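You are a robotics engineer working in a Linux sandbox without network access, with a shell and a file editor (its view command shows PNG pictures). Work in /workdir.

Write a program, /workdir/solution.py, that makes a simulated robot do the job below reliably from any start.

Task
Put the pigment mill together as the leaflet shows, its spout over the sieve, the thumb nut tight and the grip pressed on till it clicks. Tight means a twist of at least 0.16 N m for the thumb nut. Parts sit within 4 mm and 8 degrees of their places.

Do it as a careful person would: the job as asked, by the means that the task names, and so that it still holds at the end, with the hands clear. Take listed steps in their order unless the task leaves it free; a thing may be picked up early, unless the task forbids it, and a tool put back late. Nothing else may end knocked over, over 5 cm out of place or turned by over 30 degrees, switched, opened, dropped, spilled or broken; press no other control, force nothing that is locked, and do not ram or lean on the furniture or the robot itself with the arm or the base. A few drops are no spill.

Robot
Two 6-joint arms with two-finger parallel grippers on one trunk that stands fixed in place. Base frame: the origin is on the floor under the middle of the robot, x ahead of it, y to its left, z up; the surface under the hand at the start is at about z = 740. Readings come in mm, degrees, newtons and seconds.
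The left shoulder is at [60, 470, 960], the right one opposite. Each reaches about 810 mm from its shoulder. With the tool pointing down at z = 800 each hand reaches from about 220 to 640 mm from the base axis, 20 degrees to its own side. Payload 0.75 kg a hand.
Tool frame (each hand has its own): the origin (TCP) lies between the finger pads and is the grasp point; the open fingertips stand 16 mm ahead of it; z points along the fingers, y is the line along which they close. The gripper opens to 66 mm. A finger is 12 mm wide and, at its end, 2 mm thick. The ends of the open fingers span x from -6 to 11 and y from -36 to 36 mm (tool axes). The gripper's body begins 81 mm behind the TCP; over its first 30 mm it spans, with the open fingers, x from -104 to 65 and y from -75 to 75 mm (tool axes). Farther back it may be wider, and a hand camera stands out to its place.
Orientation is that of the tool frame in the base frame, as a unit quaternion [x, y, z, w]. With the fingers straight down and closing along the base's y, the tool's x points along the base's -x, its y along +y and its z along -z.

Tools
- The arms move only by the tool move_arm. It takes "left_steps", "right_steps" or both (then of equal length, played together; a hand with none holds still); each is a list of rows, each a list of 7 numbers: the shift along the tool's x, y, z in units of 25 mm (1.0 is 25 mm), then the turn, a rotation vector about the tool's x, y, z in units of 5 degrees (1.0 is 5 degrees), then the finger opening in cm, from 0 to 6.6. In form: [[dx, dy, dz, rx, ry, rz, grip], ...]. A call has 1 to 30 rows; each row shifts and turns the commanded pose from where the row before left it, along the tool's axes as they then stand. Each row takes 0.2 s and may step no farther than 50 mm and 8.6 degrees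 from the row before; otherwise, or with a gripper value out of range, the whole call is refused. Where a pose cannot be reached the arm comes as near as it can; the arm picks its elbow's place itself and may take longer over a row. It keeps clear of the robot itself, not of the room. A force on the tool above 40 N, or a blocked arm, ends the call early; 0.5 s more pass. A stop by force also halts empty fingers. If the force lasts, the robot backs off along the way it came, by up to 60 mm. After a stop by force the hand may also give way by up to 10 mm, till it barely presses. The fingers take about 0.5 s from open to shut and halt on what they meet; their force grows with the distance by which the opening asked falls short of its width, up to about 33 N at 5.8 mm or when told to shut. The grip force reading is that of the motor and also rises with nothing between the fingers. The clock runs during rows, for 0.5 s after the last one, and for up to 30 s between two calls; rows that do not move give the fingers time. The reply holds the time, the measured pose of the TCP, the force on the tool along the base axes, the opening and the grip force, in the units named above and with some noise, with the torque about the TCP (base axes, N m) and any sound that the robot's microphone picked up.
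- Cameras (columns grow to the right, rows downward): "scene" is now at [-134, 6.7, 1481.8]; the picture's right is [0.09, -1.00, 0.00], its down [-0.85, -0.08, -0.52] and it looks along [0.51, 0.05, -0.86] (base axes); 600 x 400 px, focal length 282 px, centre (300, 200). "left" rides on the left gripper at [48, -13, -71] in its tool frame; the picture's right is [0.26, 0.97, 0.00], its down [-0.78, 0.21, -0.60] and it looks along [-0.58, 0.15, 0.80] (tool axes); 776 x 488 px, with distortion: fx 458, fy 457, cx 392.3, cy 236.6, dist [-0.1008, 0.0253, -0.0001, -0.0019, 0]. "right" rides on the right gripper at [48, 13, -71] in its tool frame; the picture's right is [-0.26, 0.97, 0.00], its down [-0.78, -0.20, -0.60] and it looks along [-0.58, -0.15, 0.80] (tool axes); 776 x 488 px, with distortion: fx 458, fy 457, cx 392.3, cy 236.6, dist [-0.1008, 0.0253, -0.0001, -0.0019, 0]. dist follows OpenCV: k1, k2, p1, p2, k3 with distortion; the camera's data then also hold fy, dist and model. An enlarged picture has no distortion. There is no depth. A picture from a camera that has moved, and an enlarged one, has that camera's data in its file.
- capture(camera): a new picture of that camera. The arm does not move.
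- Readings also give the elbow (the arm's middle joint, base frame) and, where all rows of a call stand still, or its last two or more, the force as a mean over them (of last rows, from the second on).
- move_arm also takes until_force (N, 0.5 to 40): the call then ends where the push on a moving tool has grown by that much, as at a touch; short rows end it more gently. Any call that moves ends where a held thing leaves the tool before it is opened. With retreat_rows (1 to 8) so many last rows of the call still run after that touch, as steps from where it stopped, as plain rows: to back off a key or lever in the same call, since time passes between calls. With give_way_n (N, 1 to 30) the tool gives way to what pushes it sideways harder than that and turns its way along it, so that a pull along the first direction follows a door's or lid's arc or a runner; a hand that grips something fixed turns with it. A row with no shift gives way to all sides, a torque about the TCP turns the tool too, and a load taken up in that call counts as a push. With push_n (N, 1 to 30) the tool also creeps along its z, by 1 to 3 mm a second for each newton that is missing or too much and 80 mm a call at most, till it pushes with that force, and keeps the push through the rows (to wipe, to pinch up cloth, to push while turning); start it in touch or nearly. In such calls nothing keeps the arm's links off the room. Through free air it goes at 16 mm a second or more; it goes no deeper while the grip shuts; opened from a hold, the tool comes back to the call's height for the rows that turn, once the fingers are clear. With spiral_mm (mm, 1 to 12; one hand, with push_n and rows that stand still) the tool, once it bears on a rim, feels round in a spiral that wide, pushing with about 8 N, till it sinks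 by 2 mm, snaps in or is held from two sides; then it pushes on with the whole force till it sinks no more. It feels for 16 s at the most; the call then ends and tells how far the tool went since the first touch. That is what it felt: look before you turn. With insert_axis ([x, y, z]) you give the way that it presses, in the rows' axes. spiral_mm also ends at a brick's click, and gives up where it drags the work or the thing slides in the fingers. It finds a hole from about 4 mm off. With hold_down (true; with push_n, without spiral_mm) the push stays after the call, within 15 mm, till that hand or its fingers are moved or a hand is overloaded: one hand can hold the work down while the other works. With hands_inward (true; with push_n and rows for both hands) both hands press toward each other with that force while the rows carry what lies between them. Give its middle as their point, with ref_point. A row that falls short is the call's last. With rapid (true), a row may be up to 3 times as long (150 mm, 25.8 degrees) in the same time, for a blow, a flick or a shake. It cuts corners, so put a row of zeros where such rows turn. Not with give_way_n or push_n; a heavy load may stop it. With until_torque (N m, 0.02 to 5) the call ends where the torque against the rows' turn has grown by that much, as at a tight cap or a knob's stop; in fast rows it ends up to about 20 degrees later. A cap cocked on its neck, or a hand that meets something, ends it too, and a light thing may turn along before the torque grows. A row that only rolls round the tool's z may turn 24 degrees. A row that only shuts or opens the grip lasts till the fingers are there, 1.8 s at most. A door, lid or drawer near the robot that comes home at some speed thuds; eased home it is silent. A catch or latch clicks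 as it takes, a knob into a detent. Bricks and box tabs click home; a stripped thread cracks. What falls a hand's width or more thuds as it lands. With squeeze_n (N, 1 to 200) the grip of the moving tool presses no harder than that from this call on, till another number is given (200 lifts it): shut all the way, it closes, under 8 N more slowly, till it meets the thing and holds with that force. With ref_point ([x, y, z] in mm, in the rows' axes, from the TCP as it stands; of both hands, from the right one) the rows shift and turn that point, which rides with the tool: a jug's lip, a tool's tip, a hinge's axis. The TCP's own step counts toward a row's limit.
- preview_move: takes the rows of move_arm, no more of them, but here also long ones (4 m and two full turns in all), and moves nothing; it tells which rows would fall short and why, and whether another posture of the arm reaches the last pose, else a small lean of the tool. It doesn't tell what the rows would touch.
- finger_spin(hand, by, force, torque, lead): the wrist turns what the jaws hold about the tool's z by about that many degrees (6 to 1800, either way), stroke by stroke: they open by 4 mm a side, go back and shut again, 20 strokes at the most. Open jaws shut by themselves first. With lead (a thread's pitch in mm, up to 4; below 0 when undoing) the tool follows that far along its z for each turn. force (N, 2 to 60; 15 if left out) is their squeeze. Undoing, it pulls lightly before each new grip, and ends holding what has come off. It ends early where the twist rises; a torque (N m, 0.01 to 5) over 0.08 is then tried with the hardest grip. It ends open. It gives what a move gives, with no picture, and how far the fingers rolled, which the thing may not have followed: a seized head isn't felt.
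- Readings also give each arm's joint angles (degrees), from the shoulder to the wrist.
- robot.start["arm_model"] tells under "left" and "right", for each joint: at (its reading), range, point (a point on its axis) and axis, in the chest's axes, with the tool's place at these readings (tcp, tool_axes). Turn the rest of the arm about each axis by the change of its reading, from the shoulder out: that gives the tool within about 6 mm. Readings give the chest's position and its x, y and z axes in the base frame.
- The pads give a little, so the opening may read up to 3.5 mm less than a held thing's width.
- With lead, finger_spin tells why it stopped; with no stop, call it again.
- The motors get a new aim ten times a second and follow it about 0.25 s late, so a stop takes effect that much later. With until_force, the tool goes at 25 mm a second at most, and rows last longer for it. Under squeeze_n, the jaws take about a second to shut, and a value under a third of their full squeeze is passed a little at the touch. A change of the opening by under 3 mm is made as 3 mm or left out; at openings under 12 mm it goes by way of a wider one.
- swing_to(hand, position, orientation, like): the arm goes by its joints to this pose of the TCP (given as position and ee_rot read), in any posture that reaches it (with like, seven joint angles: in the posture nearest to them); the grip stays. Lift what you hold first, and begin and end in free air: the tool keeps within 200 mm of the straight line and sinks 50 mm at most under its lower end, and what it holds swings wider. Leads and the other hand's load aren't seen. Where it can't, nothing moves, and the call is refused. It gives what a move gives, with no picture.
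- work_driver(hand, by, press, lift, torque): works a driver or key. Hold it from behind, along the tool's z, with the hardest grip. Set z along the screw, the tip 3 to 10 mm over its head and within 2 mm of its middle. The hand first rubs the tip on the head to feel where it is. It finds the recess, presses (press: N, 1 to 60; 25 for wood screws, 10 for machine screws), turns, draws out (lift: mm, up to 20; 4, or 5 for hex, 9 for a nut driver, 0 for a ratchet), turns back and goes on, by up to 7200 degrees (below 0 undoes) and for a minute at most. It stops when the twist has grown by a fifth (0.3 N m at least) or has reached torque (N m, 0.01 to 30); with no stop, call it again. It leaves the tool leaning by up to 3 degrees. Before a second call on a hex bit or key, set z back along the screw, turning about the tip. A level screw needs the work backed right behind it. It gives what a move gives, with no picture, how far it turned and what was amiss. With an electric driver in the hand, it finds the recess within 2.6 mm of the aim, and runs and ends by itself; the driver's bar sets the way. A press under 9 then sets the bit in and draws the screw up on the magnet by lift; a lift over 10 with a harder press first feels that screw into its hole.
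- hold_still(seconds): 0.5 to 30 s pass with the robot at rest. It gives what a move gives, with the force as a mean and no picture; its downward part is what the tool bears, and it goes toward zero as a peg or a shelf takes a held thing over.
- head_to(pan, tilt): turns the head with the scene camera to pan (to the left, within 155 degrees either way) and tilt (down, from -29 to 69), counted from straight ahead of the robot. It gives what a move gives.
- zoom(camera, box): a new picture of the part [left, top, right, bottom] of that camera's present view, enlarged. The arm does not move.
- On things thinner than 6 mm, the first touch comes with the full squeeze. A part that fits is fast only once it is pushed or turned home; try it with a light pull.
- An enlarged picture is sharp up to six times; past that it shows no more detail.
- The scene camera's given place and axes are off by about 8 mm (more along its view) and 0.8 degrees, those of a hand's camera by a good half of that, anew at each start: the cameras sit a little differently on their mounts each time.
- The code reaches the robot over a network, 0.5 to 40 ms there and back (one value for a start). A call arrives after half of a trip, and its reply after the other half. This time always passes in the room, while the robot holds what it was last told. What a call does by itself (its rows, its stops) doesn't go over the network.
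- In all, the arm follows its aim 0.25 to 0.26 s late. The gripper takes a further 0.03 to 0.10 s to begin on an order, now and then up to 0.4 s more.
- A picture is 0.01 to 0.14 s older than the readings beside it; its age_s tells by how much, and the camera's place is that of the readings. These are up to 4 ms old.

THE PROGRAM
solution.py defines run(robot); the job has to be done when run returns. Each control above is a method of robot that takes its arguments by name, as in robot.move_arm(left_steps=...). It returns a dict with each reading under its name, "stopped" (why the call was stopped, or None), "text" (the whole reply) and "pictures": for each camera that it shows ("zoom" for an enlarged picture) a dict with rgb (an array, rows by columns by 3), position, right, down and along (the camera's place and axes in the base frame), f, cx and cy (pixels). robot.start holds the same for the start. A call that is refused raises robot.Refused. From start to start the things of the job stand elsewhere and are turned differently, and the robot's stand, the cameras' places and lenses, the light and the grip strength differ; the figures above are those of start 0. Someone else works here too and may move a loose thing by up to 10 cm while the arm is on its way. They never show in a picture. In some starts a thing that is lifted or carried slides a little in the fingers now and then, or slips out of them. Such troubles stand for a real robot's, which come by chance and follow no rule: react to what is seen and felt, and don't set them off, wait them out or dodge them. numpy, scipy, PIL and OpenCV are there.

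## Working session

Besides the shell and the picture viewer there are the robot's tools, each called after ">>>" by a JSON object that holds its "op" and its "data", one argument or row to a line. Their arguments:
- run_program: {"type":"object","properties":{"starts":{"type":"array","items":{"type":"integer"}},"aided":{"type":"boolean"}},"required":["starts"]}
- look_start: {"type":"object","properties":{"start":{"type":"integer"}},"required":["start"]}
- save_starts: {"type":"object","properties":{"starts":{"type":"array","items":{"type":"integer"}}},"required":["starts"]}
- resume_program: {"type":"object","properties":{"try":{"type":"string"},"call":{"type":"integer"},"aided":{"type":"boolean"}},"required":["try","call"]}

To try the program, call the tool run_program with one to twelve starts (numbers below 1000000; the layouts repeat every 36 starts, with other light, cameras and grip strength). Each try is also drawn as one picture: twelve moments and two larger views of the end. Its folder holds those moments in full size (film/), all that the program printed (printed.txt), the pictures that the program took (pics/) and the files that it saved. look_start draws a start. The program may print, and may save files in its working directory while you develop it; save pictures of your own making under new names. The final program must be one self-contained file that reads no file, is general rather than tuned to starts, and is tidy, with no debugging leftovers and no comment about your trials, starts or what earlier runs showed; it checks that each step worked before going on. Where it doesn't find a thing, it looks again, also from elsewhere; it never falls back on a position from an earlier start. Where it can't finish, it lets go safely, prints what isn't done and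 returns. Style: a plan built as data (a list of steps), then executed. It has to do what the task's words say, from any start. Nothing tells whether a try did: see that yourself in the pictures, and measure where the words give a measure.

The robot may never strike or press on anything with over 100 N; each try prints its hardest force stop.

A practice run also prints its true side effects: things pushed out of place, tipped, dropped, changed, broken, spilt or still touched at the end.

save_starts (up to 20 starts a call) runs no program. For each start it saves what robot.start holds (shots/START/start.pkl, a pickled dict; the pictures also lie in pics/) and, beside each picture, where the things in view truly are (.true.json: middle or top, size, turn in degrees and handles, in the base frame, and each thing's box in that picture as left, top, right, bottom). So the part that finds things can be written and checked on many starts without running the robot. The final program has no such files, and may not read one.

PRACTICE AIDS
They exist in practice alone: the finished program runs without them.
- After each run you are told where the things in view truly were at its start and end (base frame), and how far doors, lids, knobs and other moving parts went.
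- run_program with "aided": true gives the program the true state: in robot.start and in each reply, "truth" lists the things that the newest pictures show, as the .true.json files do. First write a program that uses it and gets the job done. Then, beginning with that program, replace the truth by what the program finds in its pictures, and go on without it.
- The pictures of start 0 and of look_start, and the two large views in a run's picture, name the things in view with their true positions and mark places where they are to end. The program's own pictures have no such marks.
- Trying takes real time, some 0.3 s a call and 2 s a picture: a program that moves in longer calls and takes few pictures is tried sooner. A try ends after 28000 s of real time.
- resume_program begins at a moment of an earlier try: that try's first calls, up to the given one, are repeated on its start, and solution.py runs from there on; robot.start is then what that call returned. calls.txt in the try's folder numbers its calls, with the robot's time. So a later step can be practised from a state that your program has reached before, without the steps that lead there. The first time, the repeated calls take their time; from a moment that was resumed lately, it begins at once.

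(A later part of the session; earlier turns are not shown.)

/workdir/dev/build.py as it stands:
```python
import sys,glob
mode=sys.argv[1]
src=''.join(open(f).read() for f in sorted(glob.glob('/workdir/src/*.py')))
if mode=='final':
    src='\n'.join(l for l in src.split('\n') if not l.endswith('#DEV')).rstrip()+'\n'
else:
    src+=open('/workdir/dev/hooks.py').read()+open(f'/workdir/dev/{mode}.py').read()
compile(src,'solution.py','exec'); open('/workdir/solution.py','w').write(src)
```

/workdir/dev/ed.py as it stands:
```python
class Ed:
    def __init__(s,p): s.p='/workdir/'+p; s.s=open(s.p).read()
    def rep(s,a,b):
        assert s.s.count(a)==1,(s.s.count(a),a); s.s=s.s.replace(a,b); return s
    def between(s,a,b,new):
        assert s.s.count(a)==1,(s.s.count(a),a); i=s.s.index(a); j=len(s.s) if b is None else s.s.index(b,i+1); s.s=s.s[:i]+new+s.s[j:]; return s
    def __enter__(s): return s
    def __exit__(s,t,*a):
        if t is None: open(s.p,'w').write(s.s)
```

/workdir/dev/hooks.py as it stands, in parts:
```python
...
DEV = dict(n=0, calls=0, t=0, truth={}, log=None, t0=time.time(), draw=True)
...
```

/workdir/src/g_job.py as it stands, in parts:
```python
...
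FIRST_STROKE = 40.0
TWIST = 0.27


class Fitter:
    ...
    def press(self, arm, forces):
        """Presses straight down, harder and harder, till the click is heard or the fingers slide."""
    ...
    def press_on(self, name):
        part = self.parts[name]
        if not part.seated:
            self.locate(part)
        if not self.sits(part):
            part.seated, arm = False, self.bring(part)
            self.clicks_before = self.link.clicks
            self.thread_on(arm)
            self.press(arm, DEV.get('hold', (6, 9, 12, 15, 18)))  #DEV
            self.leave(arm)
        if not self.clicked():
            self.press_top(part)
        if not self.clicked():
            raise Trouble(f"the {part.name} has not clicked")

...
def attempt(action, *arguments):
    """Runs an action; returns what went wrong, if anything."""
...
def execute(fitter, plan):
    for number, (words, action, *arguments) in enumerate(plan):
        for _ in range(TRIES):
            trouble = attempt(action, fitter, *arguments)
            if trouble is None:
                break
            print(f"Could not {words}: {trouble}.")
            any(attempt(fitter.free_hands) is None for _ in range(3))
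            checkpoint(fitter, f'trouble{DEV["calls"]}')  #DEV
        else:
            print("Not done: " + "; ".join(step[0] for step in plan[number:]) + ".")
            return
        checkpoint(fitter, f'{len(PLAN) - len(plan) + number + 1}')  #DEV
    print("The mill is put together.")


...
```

```bash
cd /workdir && python3 - <<'E'
import sys; sys.path.insert(0,'dev')
from ed import Ed
with Ed('src/g_job.py') as e:
    e.rep("            self.press(arm, DEV.get('hold', (6, 9, 12, 15, 18)))  #DEV\n", "            self.press(arm, GRIP_PUSHES)\n")
    e.rep("TWIST = 0.27\n", "TWIST = 0.27\nGRIP_PUSHES = (6, 9, 12, 15, 18)\n")
    e.rep("            any(attempt(fitter.free_hands) is None for _ in range(3))\n", "            for _ in range(3):\n                if attempt(fitter.free_hands) is None:\n                    break\n")
E
python3 dev/build.py e1 && cat src/a_geometry.py src/b_vision.py
```

```text
import itertools
import re

import cv2
import numpy as np
from scipy.ndimage import median_filter
from scipy.optimize import least_squares
from scipy.sparse.csgraph import dijkstra
from scipy.spatial import ConvexHull
from scipy.spatial.transform import Rotation

# ----------------------------------------------------------------------------
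# Poses: 4 x 4 matrices, lengths in mm, angles in degrees
# ----------------------------------------------------------------------------

UP = np.array([0.0, 0.0, 1.0])
norm = np.linalg.norm
inv = np.linalg.inv


def unit(v):
    return np.asarray(v, float) / max(norm(v), 1e-12)


def wrap(angle, period=360.0):
    return (angle + period / 2) % period - period / 2


def pose(p=(0, 0, 0), R=None):
    T = np.eye(4)
    T[:3, 3] = p
    if R is not None:
        T[:3, :3] = R
    return T


def shift(x=0.0, y=0.0, z=0.0):
    return pose((x, y, z))


def turn(vector):
    """Pure rotation by a rotation vector."""
    return pose(R=cv2.Rodrigues(np.radians(np.asarray(vector, float)))[0])


def rx(angle):
    return turn((angle, 0, 0))


def ry(angle):
    return turn((0, angle, 0))


def rz(angle):
    return turn((0, 0, angle))


def rotvec(R):
    return Rotation.from_matrix(R[:3, :3]).as_rotvec(degrees=True)


def apply(T, points):
    return np.asarray(points, float) @ T[:3, :3].T + T[:3, 3]


def nudge(T, step):
    """T shifted by step[:3] and turned about its own origin by step[3:], in outer axes."""
    return pose(T[:3, 3] + step[:3], turn(step[3:])[:3, :3] @ T[:3, :3])


def gap(A, B):
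    """The step that nudges A into B."""
    return np.r_[B[:3, 3] - A[:3, 3], rotvec(B[:3, :3] @ A[:3, :3].T)]


def lifted(T, height):
    return shift(z=height) @ T


def heading(v):
    return np.degrees(np.arctan2(v[1], v[0]))


def angle_between(a, b):
    return np.degrees(np.arccos(np.clip(unit(a) @ unit(b), -1, 1)))


def lean(T):
    return angle_between(T[:3, 2], UP)


def turn_onto(a, b):
    """The smallest rotation that takes direction a to direction b."""
    return turn(unit(np.cross(a, b)) * angle_between(a, b))


def twist(T):
    """A pose's turn about its z axis, once that is set upright."""
    return heading((turn_onto(T[:3, 2], UP) @ T)[:3, 0])


def polygon(radius, sides, phase=0.0):
    a = np.radians(phase) + np.arange(sides) * 2 * np.pi / sides
    return radius * np.c_[np.cos(a), np.sin(a)]


def rectangle(x0, x1, y0, y1):
    return np.array([[x0, y0], [x1, y0], [x1, y1], [x0, y1]], float)


def square(side):
    return rectangle(-side / 2, side / 2, -side / 2, side / 2)


def at_height(outline, z):
    return np.c_[outline, np.full(len(outline), float(z))]


def half_spaces(points):
    planes = ConvexHull(points).equations
    return planes[np.unique(planes.round(4) + 0.0, axis=0, return_index=True)[1]]


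class Shape:
    """A rigid thing: its visible edges and the convex pieces (less a hollow) that make it up."""

    SPACING = 0.6

    def __init__(self):
        self.points = np.zeros((0, 3))
        self.tangents = np.zeros((0, 3))
        self.weights = np.zeros(0)
        self.cones = []
        self.solids = []
        self.corners = np.zeros((0, 3))
        self.skin = np.zeros((0, 3))

    def _add(self, points, tangents, weight):
        self.points = np.vstack([self.points, points])
        self.tangents = np.vstack([self.tangents, tangents])
        self.weights = np.r_[self.weights, np.full(len(points), float(weight))]
        return self

    def line(self, a, b, weight=1.0):
        a, b = np.array(a, float), np.array(b, float)
        n = max(1, round(norm(b - a) / self.SPACING))
        t = (np.arange(n)[:, None] + 0.5) / n
        return self._add(a + t * (b - a), np.tile(unit(b - a), (n, 1)), weight)

    def loop(self, corners, weight=1.0):
        for a, b in zip(corners, np.roll(corners, -1, axis=0)):
            self.line(a, b, weight)
        return self

    def circle(self, radius, z, centre=(0, 0), weight=1.0):
        ring = polygon(1.0, max(12, round(2 * np.pi * radius / self.SPACING)))
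        return self._add(at_height(ring * radius + centre, z), at_height(ring[:, ::-1] * (-1, 1), 0), weight)

    def solid(self, corners, hollow=None):
        """A convex piece between two outlines with the same number of corners."""
        corners = np.asarray(corners, float)
        self.skin = np.vstack([self.skin, *np.linspace(*np.split(corners, 2), 5)])
        middle = (corners.min(0) + corners.max(0)) / 2
        self.solids.append((half_spaces(corners), None if hollow is None else half_spaces(hollow),
                            middle, norm(corners - middle, axis=1).max()))
        self.corners = np.vstack([self.corners, corners])
        return self

    def block(self, outline, z0, z1, hollow=None):
        return self.solid(np.vstack([at_height(outline, z0), at_height(outline, z1)]), hollow)

    def prism(self, outline, z0, z1, top=1.0, foot=1.0, sides=1.0, hollow=None):
        """An upright prism; top, foot and sides weigh its edges."""
        if top:
            self.loop(at_height(outline, z1), top)
        if foot:
            self.loop(at_height(outline, z0), foot)
        for corner in outline if sides else ():
            self.line((*corner, z0), (*corner, z1), sides)
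        return self.block(outline, z0, z1, hollow)

    def lathe(self, profile, rims, centre=(0, 0), hollow=None, weight=1.0):
        """A turned piece from (radius, z) pairs going up; rims weighs the circle at each pair."""
        for (radius, z), rim in zip(profile, rims):
            if rim:
                self.circle(radius, z, centre, rim)
        for (r0, z0), (r1, z1) in zip(profile, profile[1:]):
            if z1 > z0:
                if weight:
                    self.cones.append((np.array(centre, float), r0, z0, r1, z1, weight))
                self.solid(np.vstack([at_height(polygon(r0, 20) + centre, z0),
                                      at_height(polygon(r1, 20) + centre, z1)]), hollow)
        return self

    def edges(self, eye):
        """Edge points, tangents and weights for an eye given in the shape's own frame."""
        points, tangents, weights = [self.points], [self.tangents], [self.weights]
        for centre, r0, z0, r1, z1, weight in self.cones:
            out = eye[:2] - centre
            cosine = (r0 + (r1 - r0) / (z1 - z0) * (eye[2] - z0)) / max(norm(out), 1e-6)
            if abs(cosine) >= 1:
                continue
            n = max(1, round((z1 - z0) / self.SPACING))
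            t = (np.arange(n)[:, None] + 0.5) / n
            for side in (-1, 1):
                a = np.arctan2(out[1], out[0]) + side * np.arccos(cosine)
                d = np.array([np.cos(a), np.sin(a)])
                low, high = np.r_[centre + r0 * d, z0], np.r_[centre + r1 * d, z1]
                points.append(low + t * (high - low))
                tangents.append(np.tile(unit(high - low), (n, 1)))
                weights.append(np.full(n, weight))
        return np.vstack(points), np.vstack(tangents), np.concatenate(weights)

    def hides(self, eye, points, slack=0.35):
        """Which sight lines from the eye to the points pass through the shape (own frame)."""
        rays = points - eye
        length = norm(rays, axis=1)
        rays = rays / length[:, None]
        hidden = np.zeros(len(points), bool)

        def span(planes, d, grow):
            height = planes[:, :3] @ eye + planes[:, 3] - grow
            rate = d @ planes[:, :3].T
            rate[np.abs(rate) < 1e-9] = 1e-9
            t = -height / rate
            return np.where(rate < 0, t, -np.inf).max(1), np.where(rate > 0, t, np.inf).min(1)

        for planes, hollow, middle, radius in self.solids:
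            along = rays @ (middle - eye)
            near = np.flatnonzero(~hidden & (norm(middle - eye) ** 2 - along ** 2 < radius ** 2))
            if len(near):
                enter, leave = span(planes, rays[near], -slack)
                leave = np.minimum(leave, length[near])
                hit = (leave > enter) & (enter > 0)
                if hollow is not None:
                    first, last = span(hollow, rays[near], abs(slack))
                    hit &= (first > enter) | (last < leave)
                hidden[near] = hit
        return hidden

    def clearance(self, points):
        """A lower bound of each point's distance from the shape, below zero inside (own frame)."""
        least = np.full(len(points), np.inf)
        for planes, hollow, _, _ in self.solids:
            distance = (points @ planes[:, :3].T + planes[:, 3]).max(1)
            if hollow is not None:
                distance = np.maximum(distance, -(points @ hollow[:, :3].T + hollow[:, 3]).max(1))
            least = np.minimum(least, distance)
        return least


def bore(outline, z0, z1):
    return np.vstack([at_height(outline, z0), at_height(outline, z1)])


# ----------------------------------------------------------------------------
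# Seeing: shapes are fitted to the edges in pictures
# ----------------------------------------------------------------------------


class Frame:
    """A pose relative to a parent frame, with the shape that stands there."""

    def __init__(self, T, parent=None, shape=None):
        self.T, self.parent, self.shape = T.copy(), parent, shape

    @property
    def world(self):
        return self.T if self.parent is None else self.parent.world @ self.T

    def chain(self):
        return [self] + ([] if self.parent is None else self.parent.chain())


class View:
    """A picture, with the frame of the camera that took it."""

    BINS = 8

    def __init__(self, picture, frame):
        self.frame = frame
        self.rgb = np.asarray(picture["rgb"])[..., :3]
        self.size = np.array(self.rgb.shape[1::-1])
        self.f = np.array([picture["f"], picture.get("fy", picture["f"])], float)
        self.centre = np.array([picture["cx"], picture["cy"]], float) - 0.5
        self.dist = np.array(picture["dist"], float) if picture.get("dist") is not None else np.zeros(5)
        self.log = np.log(cv2.GaussianBlur(self.rgb.astype(np.float32), (0, 0), 0.7) + 25)
        self.tones = self.log @ np.float32([[0.33, 1.3, 0.6], [0.34, -1.3, 0.6], [0.33, 0, -1.2]])
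        self.maps = {}

    def pixels(self, points):
        """Pixel places of points in the world; far outside for those behind the camera."""
        p = apply(inv(self.frame.world), points)
        x, y = np.moveaxis(p[..., :2] / np.maximum(p[..., 2:], 1e-3), -1, 0)
        k1, k2, p1, p2, _ = self.dist
        r2 = np.minimum(x * x + y * y, 1.5)
        gain = 1 + k1 * r2 + k2 * r2 * r2
        return np.stack([x * gain + 2 * p1 * x * y + p2 * (r2 + 2 * x * x),
                         y * gain + p1 * (r2 + 2 * y * y) + 2 * p2 * x * y], -1) * self.f + self.centre

    def ray(self, pixel):
        camera = np.array([[self.f[0], 0, self.centre[0]], [0, self.f[1], self.centre[1]], [0, 0, 1]])
        xy = cv2.undistortPoints(np.array(pixel, float).reshape(1, 1, 2), camera, self.dist).ravel()
        return unit(self.frame.world[:3, :3] @ np.r_[xy, 1])

    def inside(self, pixels, border=3):
        return ((pixels > border) & (pixels < self.size - 1 - border)).all(-1)

    def sample(self, image, pixels):
        flat = np.float32(pixels).reshape(len(pixels), -1, 2)
        values = cv2.remap(image, flat, None, cv2.INTER_LINEAR, borderMode=cv2.BORDER_REPLICATE)
        return values.reshape(pixels.shape[:-1] + image.shape[2:])

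    def edge_maps(self, step):
        """Edge strength (0 to 1) in each direction, at one value for every step pixels."""
        if step not in self.maps:
            tones = cv2.GaussianBlur(self.tones, (0, 0), 0.6 if step <= 2 else 1.0)
            gx, gy = (cv2.Sobel(tones, cv2.CV_32F, *d, ksize=3) / 8 for d in ((1, 0), (0, 1)))
            xx, yy, xy = (gx * gx).sum(2), (gy * gy).sum(2), (gx * gy).sum(2)
            floor = (0.022 if step <= 2 else 0.017) ** 2
            maps = []
            for a in np.arange(self.BINS) * np.pi / self.BINS:
                across = xx * np.cos(a) ** 2 + yy * np.sin(a) ** 2 + xy * np.sin(2 * a)
                strength = np.float32(np.maximum(4 * across - 3 * (xx + yy), 0) / (xx + yy + floor))
                if step > 2:
                    strength = cv2.dilate(strength, np.ones((3, 3), np.uint8) if step <= 4 else np.ones((5, 5), np.uint8))
                strength = cv2.GaussianBlur(strength, (0, 0), 0.4 * step)
                maps.append(np.ascontiguousarray(strength[::step, ::step]))
            self.maps[step] = maps
        return self.maps[step]


def visible_from(eye, points, things, own=None):
    """Which points no thing hides; things other than own may ask for a margin."""
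    clear = np.ones(len(points), bool)
    for thing in things:
        back = inv(thing.world)
        slack = 0.35 if thing is own else getattr(thing.shape, "slack", 0.35)
        clear[clear] = ~thing.shape.hides(apply(back, eye), apply(back, points[clear]), slack)
    return clear


def outline(view, body, others=(), spacing=5.0, most=400, border=3):
    """The body's visible edge samples: own points, pixels, normals in the picture, weights (shared where edges coincide)."""
    T = body.world
    own, tangents, weights = body.shape.edges(apply(inv(T), view.frame.world[:3, 3]))
    points = apply(T, own)
    pixels = view.pixels(points)
    run = view.pixels(points + tangents @ T[:3, :3].T * Shape.SPACING) - pixels
    length = norm(run, axis=1) * view.inside(pixels, border)
    spacing = max(spacing, length.sum() / (1.5 * most))
    walked = np.floor(np.cumsum(length) / spacing)
    keep = np.flatnonzero(np.diff(walked, prepend=0) > 0)
    keep = keep[visible_from(view.frame.world[:3, 3], points[keep], [body] + [o for o in others if o is not body], body)]
    tangents, apart = run[keep] / length[keep, None], pixels[keep] - pixels[keep, None]
    along, across = np.einsum("ijk,ik->ij", apart, tangents), np.einsum("ijk,ik->ij", apart, tangents[:, ::-1] * (1, -1))
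    crowd = (np.maximum(1 - np.abs(along) / spacing, 0) * (np.abs(across) < 1.5)).sum(1)
    return own[keep], pixels[keep], tangents[:, ::-1] * (1, -1), weights[keep] / crowd


def edge_peaks(view, pixels, normals, reach):
    """Along each normal: the offsets and the strengths (0 to 1) of the edges found."""
    offsets = np.arange(-reach - 2, reach + 2.1, 0.5)
    sideways = normals[:, ::-1] * (1, -1)
    grid = (pixels[:, None, None] + normals[:, None, None] * offsets[:, None, None]
            + sideways[:, None, None] * np.array([-2.0, -0.7, 0.7, 2.0])[:, None])
    tones = view.sample(view.tones, grid)
    profile = tones.mean(2)
    slope = norm(profile[:, 3:] - profile[:, :-3], axis=2) / 1.5
    skew = norm(tones[:, :, 3] - tones[:, :, 0], axis=2)[:, 2:-3] / 4
    left, middle, right = slope[:, :-2], slope[:, 1:-1], slope[:, 2:]
    peak = (middle > left) & (middle >= right)
    between = 0.25 * (left - right) / np.minimum(left - 2 * middle + right, -1e-9)
    strength = peak * middle ** 2 / (middle ** 2 + 0.022 ** 2 + 5 * skew ** 2)
    best = np.argsort(-strength, axis=1)[:, :max(2, min(6, int(reach)))]
    places = offsets[2:-3] + 0.25 + np.clip(between, -0.25, 0.25)
    return np.take_along_axis(places, best, 1), np.take_along_axis(strength, best, 1)


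def fit(pairs, spreads, things=(), reaches=(8, 4, 2), spacing=5.0, most=400):
    """Adjusts frames so that each (view, body) pair's edges match the picture.

    spreads tells for each frame how far it may be off: (mm, degrees), or six values.
    Returns each pair's share of matched edges and its count of samples."""
    loose, expected, size = list(spreads), [frame.T for frame in spreads], 6 * len(spreads)
    stiffness = np.concatenate([np.repeat(s, 6 // len(s)) for s in spreads.values()] + [[]]) ** -2.0
    scores = []
    for reach in reaches:
        terms = []
        for view, body in pairs:
            own, pixels, normals, weights = outline(view, body, things, spacing, most)
            if len(own) < 4:
                terms.append(None)
                continue
            points = apply(body.world, own)
            slope = np.stack([((view.pixels(points + 0.01 * d) - pixels) * normals).sum(1) for d in np.eye(3)], 1) * 100
            J = np.zeros((len(own), size))
            for i, frame in enumerate(loose):
                sign = (frame in body.chain()) - (frame in view.frame.chain())
                axes = np.eye(3) if frame.parent is None else frame.parent.world[:3, :3]
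                lever = np.radians(np.cross(points - frame.world[:3, 3], slope))
                J[:, 6 * i:6 * i + 6] = sign * np.c_[slope @ axes, lever @ axes]
            terms.append((J, weights, *edge_peaks(view, pixels, normals, reach)))
        drift = np.concatenate([gap(T, frame.T) for T, frame in zip(expected, loose)] + [[]])
        step = np.zeros(size)
        for width in np.geomspace(0.6 * reach, max(0.2 * reach, 0.55), 7):
            H, g, scores = np.diag(stiffness), -stiffness * drift, []
            for term in terms:
                if term is None:
                    scores.append((0.0, 0))
                    continue
                J, weights, places, strength = term
                miss = places - (J @ step)[:, None]
                pull = strength ** 2 * np.exp(-0.5 * (miss / width) ** 2)
                trust = weights[:, None] * pull / (pull.sum(1, keepdims=True) + 0.15) / (1.0 + width ** 2)
                H = H + J.T @ (J * trust.sum(1)[:, None])
                g = g + J.T @ (trust * places).sum(1)
                match = (strength * np.exp(-0.5 * (miss / 1.0) ** 2)).max(1)
                scores.append((float(match @ weights / weights.sum()), len(J)))
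            step = np.linalg.solve(H, g)
        for i, frame in enumerate(loose):
            frame.T = nudge(frame.T, step[6 * i:6 * i + 6])
    return scores


def slide(view, pixels, normals, weights, reach, step):
    """Slides an outline over the picture: the edge scores for all shifts within reach pixels."""
    maps, n = view.edge_maps(step), int(np.ceil(reach / step))
    height, width = maps[0].shape
    total = np.zeros((2 * n + 1, 2 * n + 1), np.float32)
    bins = np.round(np.arctan2(normals[:, 1], normals[:, 0]) / np.pi * View.BINS).astype(int) % View.BINS
    for (x, y), b, w in zip((np.round(pixels / step).astype(int) - n).tolist(), bins.tolist(), weights.tolist()):
        x0, y0, x1, y1 = max(x, 0), max(y, 0), min(x + 2 * n + 1, width), min(y + 2 * n + 1, height)
        if x1 > x0 and y1 > y0:
            total[y0 - y:y1 - y, x0 - x:x1 - x] += w * maps[b][y0:y1, x0:x1]
    return total / max(weights.sum(), 1e-6)


def best_shifts(scores, step, count):
    """The highest local peaks of slide's result, as (score, shift in pixels)."""
    rows, columns = np.nonzero(scores >= cv2.dilate(scores, np.ones((5, 5), np.uint8)))
    order = np.argsort(-scores[rows, columns])[:count]
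    return [(float(scores[rows[i], columns[i]]), (np.array([columns[i], rows[i]]) - len(scores) // 2) * step)
            for i in order]


def matches(view, body, things, reach, step=4, count=1):
    """Where a body's outline fits best within reach pixels: (score, its middle pixel, shift) for each place."""
    _, pixels, normals, weights = outline(view, body, things, most=250, border=-reach / 2)
    if len(pixels) < 12:
        return []
    scores = slide(view, pixels, normals, weights, reach, step)
    return [(score, pixels.mean(0), offset) for score, offset in best_shifts(scores, step, count)]


def swing_camera(view, frame, middle, offset):
    """Turns a frame about the camera so that what was expected at a pixel lies at its offset place."""
    eye = pose(view.frame.world[:3, 3])
    frame.T = eye @ turn_onto(view.ray(middle + offset), view.ray(middle)) @ inv(eye) @ frame.T


def level_point(view, pixel, height):
    """The point at this height that a pixel shows."""
    eye, ray = view.frame.world[:3, 3], view.ray(pixel)
    return eye + ray * (height - eye[2]) / min(ray[2], -0.05)


def camera_pose(picture):
    R = np.c_[picture["right"], picture["down"], picture["along"]]
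    return pose(picture["position"], Rotation.from_matrix(R).as_matrix())
```

```bash
cd /workdir && cat src/c_shapes.py src/d_arm.py
```

```text
# ----------------------------------------------------------------------------
# The mill, its surroundings and the gripper. The stand's frame has its origin
# on the spindle at the board's top, and x toward the ring.
# ----------------------------------------------------------------------------

TABLE_HEIGHT = 740.0
BOARD_THICKNESS = 12.0
BOARD = rectangle(-365, 435, -180, 120)
RING = (88.3, 0.0)
PIN = (-78.6, 0.0)
SPINDLE_TOP = 167.0
PIN_TOP = 36.0
THREAD_START = 8.4
PITCH = 1.25
WIDE_OPEN = 66.0
CRANK_RESTS = ((241, 256, 38, 92, 0, 10), (339, 354, 38, 92, 0, 10))

# Brightness, redness and yellowness, as against the board. Shiny parts mirror other colours, too.
TABLE_TONE = (0.03, 0.165, 0.295)
TONES = {"cup": (0.05, -0.08, -0.14), "sieve": (-0.1, 0.11, 0.47), "pan": (-0.33, 0.43, 0.39),
         "bed stone": (-0.05, -0.08, -0.17), "runner stone": (-0.3, 0.46, 0.14), "crank": (-0.75, -0.08, -0.2),
         "collar": (-0.18, 0.15, 0.54), "thumb nut": (0.0, -0.08, -0.19), "grip": (-0.08, 0.225, 0.345)}
SHINE = {"sieve": 0.45, "thumb nut": 0.2}


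def box(x0, x1, y0, y1, z0, z1):
    return bore(rectangle(x0, x1, y0, y1), z0, z1)


def stand_shape():
    s = Shape().prism(rectangle(-54.6, 134.7, -54.5, 54.5), 0, 10.4, top=0.4, foot=0.4, sides=0)
    s.lathe([(31.1, 11.8), (31.1, 17.2)], [1, 1], RING, bore(polygon(26.05, 20) + RING, 0, 30))
    s.circle(26.05, 17.2, RING).circle(26.05, 11.8, RING)
    s.lathe([(34, 11.8), (19.25, 23), (19.25, 65.8), (32, 65.8), (32, 69.8)], [0.5, 1, 0, 1, 1])
    s.prism(square(16), 69.8, 97).loop(at_height(square(12), 100), 0.5)
    s.solid(np.vstack([at_height(square(16), 97), at_height(square(12), 100)]))
    return s.lathe([(3.68, 100), (3.68, 164.7), (2.6, SPINDLE_TOP)], [0, 0, 2], weight=2.5)


def bracket_shape():
    s = Shape()
    for (x, dx), dy in itertools.product(((-56.3, -1), (136.6, 1)), (-1, 1)):
        angle = (x, 56.25 * dy) + np.array([(10.1, 10.1), (-25, 10.1), (-25, 0), (0, 0), (0, -25), (10.1, -25)]) * (dx, dy)
        s.loop(at_height(angle, 6)).loop(at_height(angle, 0), 0.5)
        s.block(angle[[0, 1, 2, 3]], 0, 6).block(angle[[0, 3, 4, 5]], 0, 6)
    return s


def board_shape():
    return Shape().prism(BOARD, -BOARD_THICKNESS, 0, foot=0.5, sides=0)


def keep_out_shape():
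    """The crank's rests, and room left to the leaflet behind the board and to the clutter beside it."""
    s = Shape().solid(box(*CRANK_RESTS[0])).solid(box(*CRANK_RESTS[1]))
    s.solid(np.vstack([at_height(rectangle(-220, 300, 200, 420), -12), at_height(rectangle(-220, 300, 255, 420), 265)]))
    return s.solid(np.vstack([at_height(rectangle(-900, -435, -190, 200), -12), at_height(rectangle(-900, -490, -130, 140), 130)]))


def ground(points):
    """The height of what bears things at these points, all in the board's frame."""
    x, y, height = points[..., 0], points[..., 1], np.full(points.shape[:-1], -BOARD_THICKNESS)
    for x0, x1, y0, y1, _, top in ((*BOARD[:2, 0], *BOARD[1:3, 1], 0, 0), (-55, 135, -55, 55, 0, 11), *CRANK_RESTS):
        height[(x > x0 + 2) & (x < x1 - 2) & (y > y0 + 2) & (y < y1 - 2)] = top
    return height


def cup_shape():
    s = Shape().lathe([(25.35, 0), (25.35, 33.7)], [0.4, 1], hollow=bore(polygon(22.1, 20), 3.5, 60))
    return s.circle(22.1, 33.7).circle(22.1, 3.5, weight=0.2)


def sieve_shape():
    s = Shape().lathe([(20.6, 0), (20.6, 7.1), (26.1, 7.1), (26.1, 20.1)], [1, 0, 1, 1], hollow=bore(polygon(22.6, 20), 9.2, 60))
    return s.circle(22.6, 20.1).circle(22.6, 9.3, weight=0.7)


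PAN_CORNERS = np.linspace(14, 346, 19)


def pan_shape():
    s = Shape()
    arc = np.c_[np.cos(np.radians(PAN_CORNERS)), np.sin(np.radians(PAN_CORNERS))]
    for radius, z, weight in ((52.5, 22.4, 1), (49.2, 22.4, 0.6), (49.2, 4.6, 0.6), (52.3, 0, 0.8)):
        for a, b in zip(at_height(arc * radius, z), at_height(arc[1:] * radius, z)):
            s.line(a, b, weight)
    for side in (-1, 1):
        outer, inner = 14.5 * side, 11.8 * side
        for y, z in ((outer, 0), (outer, 18.75), (inner, 18.75), (inner, 4.6)):
            s.line((52, y, z), (78.2, y, z), 1.6)
        s.line((78.2, outer, 0), (78.2, outer, 18.75)).line((78.2, inner, 4.6), (78.2, inner, 18.75))
    s.line((78.2, -14.5, 0), (78.2, 14.5, 0)).line((78.2, -11.8, 4.6), (78.2, 11.8, 4.6))
    s.solid(box(50, 78.2, -14.5, 14.5, 0, 18.75), box(0, 99, -11.8, 11.8, 4.6, 60))
    s.block(arc * 52.5, 0, 22.4, bore(arc * 49.2, 4.6, 60))
    return s.loop(at_height(square(16.9), 4.6), 1.5)


def bed_stone_shape():
    s = Shape().lathe([(29.1, 0), (29.1, 30.7), (28.05, 31.3)], [1, 1, 0.6])
    return s.loop(at_height(square(16.65), 31.3), 2.5).loop(at_height(square(16.65), 0), 1.5)


def runner_shape():
    s = Shape().lathe([(29.0, 0), (29.0, 23.95)], [1, 1]).circle(4.4, 0)
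    return s.prism(square(23.6), 23.95, 33.85, foot=0.5, sides=0.5).loop(at_height(square(10), 33.85))


def crank_shape():
    s = Shape().prism(square(37.95), 0, 11.7, hollow=bore(square(25.2), -9, 30))
    s.loop(at_height(square(25.2), 11.7)).loop(at_height(square(25.2), 0))
    s.prism(rectangle(-88.4, -18.95, -9, 9), 0, 11.2)
    s.solid(box(18.95, 26, -9, 9, 0, 11.2))
    s.lathe([(15.95, 0), (15.95, 14.2), (10, 17.5)], [1, 0.4, 0], (39.6, 0))
    return s.lathe([(3.95, 11.2), (3.95, 33), (1.9, PIN_TOP)], [0, 0, 1], PIN, weight=2)


def collar_shape():
    return Shape().lathe([(17.12, 0), (17.12, 13.95)], [1, 1]).circle(4.4, 13.95).circle(4.4, 0)


def nut_shape():
    s = Shape().prism(polygon(16.3, 12), 5, 17.1, sides=0.15).circle(4.1, 17.1, weight=2.5).circle(4.1, 0, weight=2.5)
    return s.lathe([(9.3, 0), (9.3, 5)], [1, 0])


def grip_shape():
    return Shape().lathe([(11.1, 0), (11.15, 24), (13.6, 32.6), (13.55, 44.6), (7.85, 50.6)], [1, 0, 0, 0.4, 0.7]).circle(4.3, 0)


BLADE_TIP = at_height(rectangle(-2.8, 7.1, 0, 1.75), 16)
BLADE_ROOT = at_height(rectangle(-21.2, 17.1, 5.1, 24.5), -35)
FINGER_ROOT = (-28, 23, 5, 30, -70, -30)


def finger_shape(side):
    """The finger on this side of the tool's y, measured from its pad."""
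    tip, root = BLADE_TIP * (1, side, 1), BLADE_ROOT * (1, side, 1)
    s = Shape().line(tip[1], tip[0]).line(tip[0], root[0]).line(tip[1], tip[2]).line(tip[2], 0.2 * tip[2] + 0.8 * root[2])
    s.solid(np.vstack([tip, root])).solid(box(*FINGER_ROOT) * (1, side, 1))
    s.slack = -0.6
    return s


def hand_boxes(side):
    """The rail, the motor, the camera and the bracket opposite it, in the tool's frame."""
    return [(-26, 26, -76, 76, -100, -70), (-30, 30, -28, 28, -165, -100),
            (26, 68, 13 * side - 16, 13 * side + 16, -90, -60), (-112, -30, -30, 30, -150, -100)]


def skin(x0, x1, y0, y1, z0, z1, spacing=15):
    """Points spread over the faces of a box."""
    lines = [np.linspace(a, b, int(np.ceil((b - a) / spacing)) + 1) for a, b in ((x0, x1), (y0, y1), (z0, z1))]
    points = np.stack(np.meshgrid(*lines), -1).reshape(-1, 3)
    return points[((points == points.min(0)) | (points == points.max(0))).any(1)]


def gripper_feelers(side, opening):
    """Points on the gripper, each with the room that it wants around it."""
    tip, root = (np.vstack([quad, (quad + np.roll(quad, 1, 0))[1::2] / 2]) for quad in (BLADE_TIP, BLADE_ROOT))
    finger = [np.c_[tip + t * (root - tip), np.full(6, 0.3 + 2.5 * t)] for t in (0, 0.12, 0.25, 0.45, 0.7, 1)]
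    finger = np.vstack(finger + [np.insert(skin(*FINGER_ROOT, spacing=18), 3, 4, 1)]) + (0, opening / 2, 0, 0)
    hand = np.insert(np.vstack([skin(*b) for b in hand_boxes(side)]), 3, 8, 1)
    return np.vstack([finger, finger * (1, -1, 1, 1), hand])


def tool_turn(azimuth, tilt):
    """The tool pointing down, then tilted toward the azimuth with its camera underneath."""
    return rz(azimuth) @ ry(-tilt) @ ry(180)


class Part(Frame):
    """A part of the mill, with its place on the stand and the ways to hold it.

    seat: its foot in the stand's frame. base: the part that locates it there, if not the stand.
    symmetry: the turn after which it is the same, 0 if round. play: how far it can sit off its seat (mm, degrees).
    entry: how far above the seat it begins to fit closely; clear: where it is free of everything.
    holds: (point between the pads, tool azimuths, width there); pad: how far out on the fingers that point lies."""

    def __init__(self, name, shape, mass, seat, base, symmetry, play, entry, clear, holds, pad):
        super().__init__(np.eye(4), shape=shape)
        self.name, self.mass, self.seat, self.base = name, mass, shift(*seat), base
        self.symmetry, self.play, self.entry, self.clear = symmetry, play, entry, clear
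        self.height = shape.corners[:, 2].max()
        self.radius = norm(shape.corners[:, :2], axis=1).max()
        self.girth = shape.corners[:, 1].max()
        self.middle = np.array([0, 0, self.height / 2])
        self.hold, self.pad = holds[0][0], pad
        self.found = self.on_mill = self.seated = False
        self.missed_at = []
        grasps, kinds, widths = [], [], []
        for i, (point, azimuths, width) in enumerate(holds):
            for azimuth, tilt in itertools.product(azimuths, np.arange(-135, 136, 7.5)):
                grasps.append(self.grasp(azimuth, tilt, point))
                kinds.append((i, tilt, azimuth % symmetry if symmetry else 0))
                widths.append(width)
        self.grasps, self.widths = np.array(grasps), np.array(widths)
        self.kinds = np.unique(np.round(kinds, 3), axis=0, return_inverse=True)[1].ravel()

    @property
    def centre(self):
        return apply(self.world, self.middle)

    def grasp(self, azimuth, tilt, point=None):
        """The tool's pose in the part's frame."""
        return shift(*(self.hold if point is None else point)) @ tool_turn(azimuth, tilt) @ shift(-1.5, 0, -self.pad)

    def nearest(self, target):
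        """The target, turned about its axis as far toward the part's present turn as its symmetry allows."""
        yaw = twist(inv(target) @ self.world)
        return target @ rz(round(yaw / self.symmetry) * self.symmetry if self.symmetry else yaw)


def mill_parts():
    facets = (PAN_CORNERS[2:-1] + PAN_CORNERS[1:-2]) / 2
    rim = [(apply(rz(a), (50.2, 0, 14.5)), (a - 90, a + 90), 3.3) for a in facets]

    def across(z, width, azimuths=range(0, 360, 15)):
        return [((0, 0, z), azimuths, width)]

    def spindle(z):
        return SPINDLE_TOP - z

    parts = [
        Part("cup", cup_shape(), 0.04, (*RING, 11.8), None, 0, (0.5, 1), 5.4, 5.4, across(22, 50.5), 4),
        Part("sieve", sieve_shape(), 0.04, (*RING, 38.5), "cup", 0, (1.0, 1), 7.1, 7.1, across(15, 52), 10.5),
        Part("pan", pan_shape(), 0.15, (0, 0, 70.3), None, 360, (0.3, 2), 29.7, spindle(70.3), rim, 9),
        Part("bed stone", bed_stone_shape(), 0.22, (0, 0, 75.7), None, 90, (0.25, 1), 24.3, spindle(75.7), across(21, 58), 4),
        Part("runner stone", runner_shape(), 0.2, (0, 0, 107), None, 90, (0.4, 3), spindle(107), spindle(107), across(15, 58), 7),
        Part("crank", crank_shape(), 0.15, (0, 0, 131), "runner stone", 360, (0.7, 3), 9.85, spindle(131), across(9.5, 38, (0, 180)), 12),
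        Part("collar", collar_shape(), 0.09, (0, 0, 143), None, 0, (0.35, 1), spindle(143), spindle(143), across(9.5, 34), 12),
        Part("thumb nut", nut_shape(), 0.07, (0, 0, 157), None, 0, (0.2, 5), spindle(157), spindle(157), across(11.5, 31.5, range(15, 360, 30)), 10.5),
        Part("grip", grip_shape(), 0.02, (*PIN, 142.7), "crank", 0, (0.7, 1), PIN_TOP - 11.7, PIN_TOP - 11.7, across(15, 22.2), 9),
    ]
    return {part.name: part for part in parts}


# ----------------------------------------------------------------------------
# The arms. Their joints are soft, have friction and read a little wrong, so
# each is led past its goal, and the readings are corrected by what the camera sees.
# ----------------------------------------------------------------------------

UPPER_ARM, FOREARM, HAND, ELBOW_SET = 305.85, 300.0, 199.7, 11.227
LOWEST = np.array([-80, -90, 29, -165, 14, -168.0])
HIGHEST = np.array([110, 63, 165, 165, 119, 168.0])
PARKED = np.array([0, -42, 115, 0, 105, 0.0])


class Trouble(Exception):
    """Something did not go as planned; the step may be tried again."""


def spins(axis, angles):
    R = np.zeros(np.shape(angles) + (3, 3))
    i, j = (axis + 1) % 3, (axis + 2) % 3
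    R[..., axis, axis] = 1
    R[..., i, i] = R[..., j, j] = np.cos(np.radians(angles))
    R[..., j, i] = np.sin(np.radians(angles))
    R[..., i, j] = -R[..., j, i]
    return R


def shoulder_of(side):
    return np.array([60, -470.0 * side, 960])


def forward(side, q):
    """The tool's pose, the elbow and the wrist for joint angles (any number of sets)."""
    q = np.moveaxis(np.asarray(q, float), -1, 0)
    waist = spins(2, side * q[0])
    elbow = shoulder_of(side) + (waist @ spins(1, q[1] + ELBOW_SET))[..., 2] * UPPER_ARM
    forearm = waist @ spins(1, q[1] + q[2])
    wrist = elbow + forearm[..., 2] * FOREARM
    T = np.zeros(q[0].shape + (4, 4))
    T[..., :3, :3] = forearm @ spins(2, side * q[3]) @ spins(1, q[4]) @ spins(2, side * q[5])
    T[..., :3, 3], T[..., 3, 3] = wrist + T[..., :3, 2] * HAND, 1
    return T, elbow, wrist


def backward(side, T):
    """Joint angles for tool poses; the elbow is straight where they are out of reach."""
    x, y, z = np.moveaxis(T[..., :3, 3] - T[..., :3, 2] * HAND - shoulder_of(side), -1, 0)
    span = np.sqrt(x * x + y * y + z * z)
    waist, slope = np.degrees(np.arctan2(y, x)), np.degrees(np.arctan2(np.hypot(x, y), z))
    upper, lower = (np.degrees(np.arccos(np.clip((a * a + span * span - b * b) / (2 * a * span), -1, 1)))
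                    for a, b in ((UPPER_ARM, FOREARM), (FOREARM, UPPER_ARM)))
    M = np.swapaxes(spins(2, waist) @ spins(1, slope + lower), -1, -2) @ T[..., :3, :3]
    wrist = np.degrees([side * np.arctan2(M[..., 1, 2], M[..., 0, 2]), np.arccos(np.clip(M[..., 2, 2], -1, 1)),
                        side * np.arctan2(M[..., 2, 1], -M[..., 2, 0])])
    return np.stack([side * waist, slope - upper - ELBOW_SET, upper + lower + ELBOW_SET, *wrist], -1)


def strain(q):
    """How awkward postures are: near a joint's end, stretched, or with a straight wrist."""
    room = np.minimum(q - LOWEST, HIGHEST - q)
    cost = (np.maximum(1 - room / (15, 8, 40, 40, 16, 30), 0) ** 2) @ (2, 2, 4, 2, 2, 2)
    return np.where(room.min(-1) < 0, np.inf, cost)


def within_reach(q):
    return (q > LOWEST - (5, 5, 9, 5, 8, 4)).all() and (q < HIGHEST + 4).all()


def eased(count):
    """Shares of a way for so many rows, starting and ending slowly."""
    speed = np.minimum(np.minimum(np.arange(count) + 0.5, count - 0.5 - np.arange(count)), 3)
    return np.cumsum(speed) / speed.sum()


class Arm:
    # Each joint's lag in degrees: a fixed share and a share for each metre of the lever that gravity has on it.
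    SAG = np.array([[0, 0.04, -0.1, 0.15, -0.06, 0], [0, -2.5, -1.1, -3.0, -2.5, 0]])
    FRICTION = np.array([[0.26, -0.15, 0.1, 0.14, 0.1, 0.36], [0, 1.73, 1.0, 0, 0, 0]])
    SAG_PER_KG = np.array([0, -2.75, -2.9, -8.5, -3.3, 0])
    CALIBRATION_SPREAD = np.r_[[3.0] * 6, [1.5] * 3, [0.3] * 3, 10, 10, 4, 0.3, 0.3, 0.6]

    def __init__(self, link, name):
        self.link, self.name, self.side = link, name, -1 if name == "left" else 1
        self.calibration, self.sightings, self.trim = np.zeros(18), [], np.eye(4)
        self.tool = Frame(np.eye(4), shape=Shape())
        for limits in hand_boxes(self.side):
            self.tool.shape.solid(box(*limits))
        self.fingers = [Frame(np.eye(4), parent=self.tool, shape=finger_shape(side)) for side in (-1, 1)]
        self.limb = Shape().solid(box(-38, 38, -38, 38, -40, 335))
        self.held, self.opening, self.push = None, WIDE_OPEN, 0.0
        self.way, self.extra = np.zeros(6), np.zeros((2, 6))
        self.read(link.robot.start)
        self.aim = forward(self.side, self.q)[0]
        picture = link.robot.start["pictures"][name]
        self.camera = Frame(inv(self.aim) @ camera_pose(picture), parent=self.tool)
        self.lens = View(picture, self.camera)

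    def read(self, reply):
        """Takes in the readings, using the tool's pose to refine the joint angles."""
        q = np.delete(reply[self.name + "_joint angles"], 2)
        told = pose(reply[self.name + "_position"], Rotation.from_quat(reply[self.name + "_ee_rot"]).as_matrix())
        poses = forward(self.side, q + 0.01 * np.eye(7, 6, -1))[0]
        weights = np.repeat([0.6, 1.0], 3)
        J = np.array([gap(poses[0], T) for T in poses[1:]]).T * 100 * weights[:, None]
        self.q = q + np.linalg.solve(J.T @ J + np.eye(6), J.T @ (gap(poses[0], told) * weights))
        self.width = reply[self.name + "_width"]
        self.tool.T = self.tool_at(self.q)
        for finger, side in zip(self.fingers, (-1, 1)):
            finger.T = shift(y=side * self.width / 2)

    def corrections(self, calibration=None):
        c = self.calibration if calibration is None else calibration
        shoulder = pose(shoulder_of(self.side))
        return nudge(shoulder, c[12:]) @ inv(shoulder), c[:6], nudge(np.eye(4), c[6:12])

    def tool_at(self, q):
        """Where the tool truly is when the joints read q."""
        base, offsets, tip = self.corrections()
        return self.trim @ base @ forward(self.side, q + offsets)[0] @ tip

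    def joints_for(self, T):
        base, offsets, tip = self.corrections()
        return backward(self.side, inv(self.trim @ base) @ T @ inv(tip)) - offsets

    def calibrate(self, seen, focus):
        """Learns from the tool's pose as seen against something at the focus."""
        self.sightings.append((self.q, seen, pose(focus)))

        def misses(calibration):
            base, offsets, tip = self.corrections(calibration)
            tools = base @ forward(self.side, np.array([s[0] for s in self.sightings]) + offsets)[0] @ tip
            gaps = [gap(mark, T @ inv(true) @ mark) for T, (_, true, mark) in zip(tools, self.sightings)]
            return np.r_[np.ravel(np.array(gaps) / np.repeat([0.5, 0.15], 3)), calibration / self.CALIBRATION_SPREAD]

        result = least_squares(misses, self.calibration, loss="soft_l1", f_scale=2, x_scale=self.CALIBRATION_SPREAD, ftol=1e-4)
        self.calibration, self.trim = result.x, np.eye(4)
        self.tool.T = self.tool_at(self.q)
        log(self.name, 'calibration', self.calibration, 'rms', np.sqrt((result.fun[:-18].reshape(-1, 6) ** 2).mean(0)) * np.repeat([0.5, 0.15], 3))  #DEV

    def set_trim(self, seen):
        """Makes the model agree with the tool's pose as seen, for the small moves that follow."""
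        self.trim = seen @ inv(self.tool_at(self.q)) @ self.trim
        self.tool.T = self.tool_at(self.q)

    def feelers(self, q, opening, load=None):
        """Points on the arm and on a load (given in the tool's frame) for each posture, with their radii."""
        q = np.atleast_2d(q)
        tools = self.tool_at(q)
        own = gripper_feelers(self.side, opening)
        if load is not None:
            own = np.vstack([own, np.insert(load, 3, 1.0, 1)])
        _, elbow, wrist = forward(self.side, q + self.calibration[:6])
        joints = (np.broadcast_to(shoulder_of(self.side), elbow.shape), elbow, wrist)
        limbs = [a + t * (b - a) for a, b in zip(joints, joints[1:]) for t in np.linspace(0.25, 1, 7)]
        points = own[:, :3] @ np.swapaxes(tools[:, :3, :3], 1, 2) + tools[:, None, :3, 3]
        return np.concatenate([points, np.stack(limbs, 1)], 1), np.r_[own[:, 3], np.full(len(limbs), 52.0)]

    def bodies(self, q=None):
        """The arm as solid things, as it stands or at joint angles q."""
        _, elbow, wrist = forward(self.side, (self.q if q is None else q) + self.calibration[:6])
        limbs = [Frame(pose(a) @ turn_onto(UP, b - a), shape=self.limb) for a, b in ((shoulder_of(self.side), elbow), (elbow, wrist))]
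        if q is None:
            return [self.tool, *self.fingers, *limbs]
        tool = Frame(self.tool_at(q), shape=self.tool.shape)
        return [tool, *(Frame(f.T, parent=tool, shape=f.shape) for f in self.fingers), *limbs]

    def lead(self, q):
        """How far the command has to run ahead for the joints to slide on at q."""
        heights = forward(self.side, q + np.eye(7, 6, -1))[0][:, 2, 3]
        lever = (heights[0] - heights[1:]) / np.radians(1000)
        sag = self.SAG[0] + lever * (self.SAG[1] + self.SAG_PER_KG * ((self.held.mass if self.held else 0) - self.push / 9.8))
        friction = np.maximum(self.FRICTION[0] + np.abs(lever) * self.FRICTION[1], 0.1)
        return sag + friction * self.way + self.extra[0] + (self.extra[1] - self.extra[0]) * (self.way + 1) / 2

    def rows_to(self, target):
        """The rows that take the commanded pose to the target."""
        step = gap(self.aim, target)
        count = int(max(norm(step[:3]) / 48, norm(step[3:]) / 8.3)) + 1
        rows, start = [], self.aim
        for i in range(1, count + 1):
            relative = inv(self.aim) @ nudge(start, step * i / count)
            row = np.round(np.r_[relative[:3, 3] / 25, rotvec(relative) / 5], 2)
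            rows.append(row.tolist() + [round(float(self.opening) / 10, 2)])
            self.aim = self.aim @ nudge(np.eye(4), row * np.repeat([25, 5], 3))
        return rows

    def follow(self, path, rest=0, learn=True, **options):
        """Runs the joints through the path, one entry a row, then rests for some rows."""
        if not all(within_reach(q) for q in path[-1:]):
            raise Trouble(f"the {self.name} arm cannot reach that")
        rows, last = [], self.q
        first = last  #DEV
        for q in path:
            self.way = np.clip(self.way + (q - last) / 0.04, -1, 1)
            rows += self.rows_to(forward(self.side, q + self.lead(q))[0])
            last = q
        rows += [[0.0] * 6 + [float(self.opening) / 10]] * rest
        for i in range(0, len(rows), 30):
            reply = self.link.call("move_arm", **{self.name + "_steps": rows[i:i + 30]}, **options)
            if reply["stopped"] and "until_torque" in options:
                return reply
            if reply["stopped"]:
                self.take_stock()
                raise Trouble(f"the {self.name} arm was stopped: {reply['stopped']}")
        miss = last - self.q
        if np.abs(miss).max() > 4:
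            log('fell short', miss, reply['text'][-600:])  #DEV
            self.take_stock()
            raise Trouble(f"the {self.name} arm fell short")
        if len(path): DEV.setdefault('lag', []).append((self.side, self.q, lag(self), self.way, last - first, self.held and (self.held.name, self.held.centre), learn, np.r_[reply[self.name + '_force'], reply[self.name + '_ft_torque']], self.push))  #DEV
        if learn and len(path):
            self.extra += np.clip(miss, -0.5, 0.5) * (np.abs(self.way) == 1) * (0.16 + 0.08 * np.outer((-1, 1), self.way))
        return reply

    def take_stock(self):
        """Sets the commanded pose to where the arm is."""
        self.way, self.push = np.zeros(6), 0.0
        self.aim = forward(self.side, self.q + self.lead(self.q))[0]
        try:
            self.link.call("swing_to", hand=self.name, position=self.aim[:3, 3].tolist(), like=np.insert(self.q, 2, 0).tolist(),
                           orientation=Rotation.from_matrix(self.aim[:3, :3]).as_quat().tolist())
        except Trouble:
            self.link.call("hold_still", seconds=0.5)

    def run(self, corners, pace=1.0, rest=2):
        """Goes through joint postures, easing into each."""
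        path, last = [], self.q
        for q in corners:
            tools = self.tool_at(np.linspace(last, q, 9))
            steps = np.array([gap(a, b) for a, b in zip(tools, tools[1:])]) * 8
            rows = max(norm(steps[:, :3], axis=1).max() / 36, norm(steps[:, 3:], axis=1).max() / 7.5, np.abs(q - last).max() / 9)
            path += [last + t * (q - last) for t in eased(int(rows / pace) + 3)]
            last = q
        self.follow(path, rest)

    def line(self, target, step=8.0, rest=1, learn=True, **options):
        """Goes straight to a tool pose, by at most step mm a row."""
        start = self.tool_at(self.q)
        way = gap(start, target)
        count = int(max(norm(way[:3]) / step, norm(way[3:]) / (0.4 * step))) + 2
        path = self.joints_for(np.array([nudge(start, way * t) for t in eased(count)]))
        return self.follow(path, rest, learn, **options)

    def settle(self, target, within=0.7, tries=4, step=8.0):
        """Goes straight to a tool pose in free air and corrects what is left."""
        for _ in range(tries):
            self.line(target, step)
            miss = gap(self.tool.T, target)
            log('  settle', miss)  #DEV
            if norm(miss[:3]) < within and norm(miss[3:]) < within:
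                break

    def grip(self, opening, rest=1, **options):
        self.opening = opening
        return self.follow([], rest, **options)

    def look(self):
        return View(self.link.picture(self.name), self.camera)

    def close_up(self, target, radius):
        """An enlarged picture of the ball of this radius around the target."""
        size = self.lens.size
        half = min(radius * self.lens.f[0] / norm(target - self.camera.world[:3, 3]) / size[1], 0.5) * size
        middle = np.clip(self.lens.pixels(target), half, size - half)
        return View(self.link.picture(self.name, np.r_[middle - half, middle + half]), self.camera)


class Link:
    """The way to the robot; it hands each reply's readings to the arms."""

    def __init__(self, robot):
        self.robot = robot
        self.arms = [Arm(self, name) for name in ("left", "right")]
        self.clicks = 0

    def call(self, control, **arguments):
        try:
            reply = getattr(self.robot, control)(**arguments)
        except self.robot.Refused as refusal:
            raise Trouble(f"{control} was refused: {refusal}") from refusal
        if "left_position" in reply:
            for arm in self.arms:
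                arm.read(reply)
        self.clicks += bool(re.search("heard.*(click|snap)", reply["text"]))
        dev_reply(control, arguments, reply)  #DEV
        return reply

    def picture(self, camera, box=None):
        if box is None:
            return self.call("capture", camera=camera)["pictures"][camera]
        return self.call("zoom", camera=camera, box=[float(v) for v in box])["pictures"]["zoom"]
```

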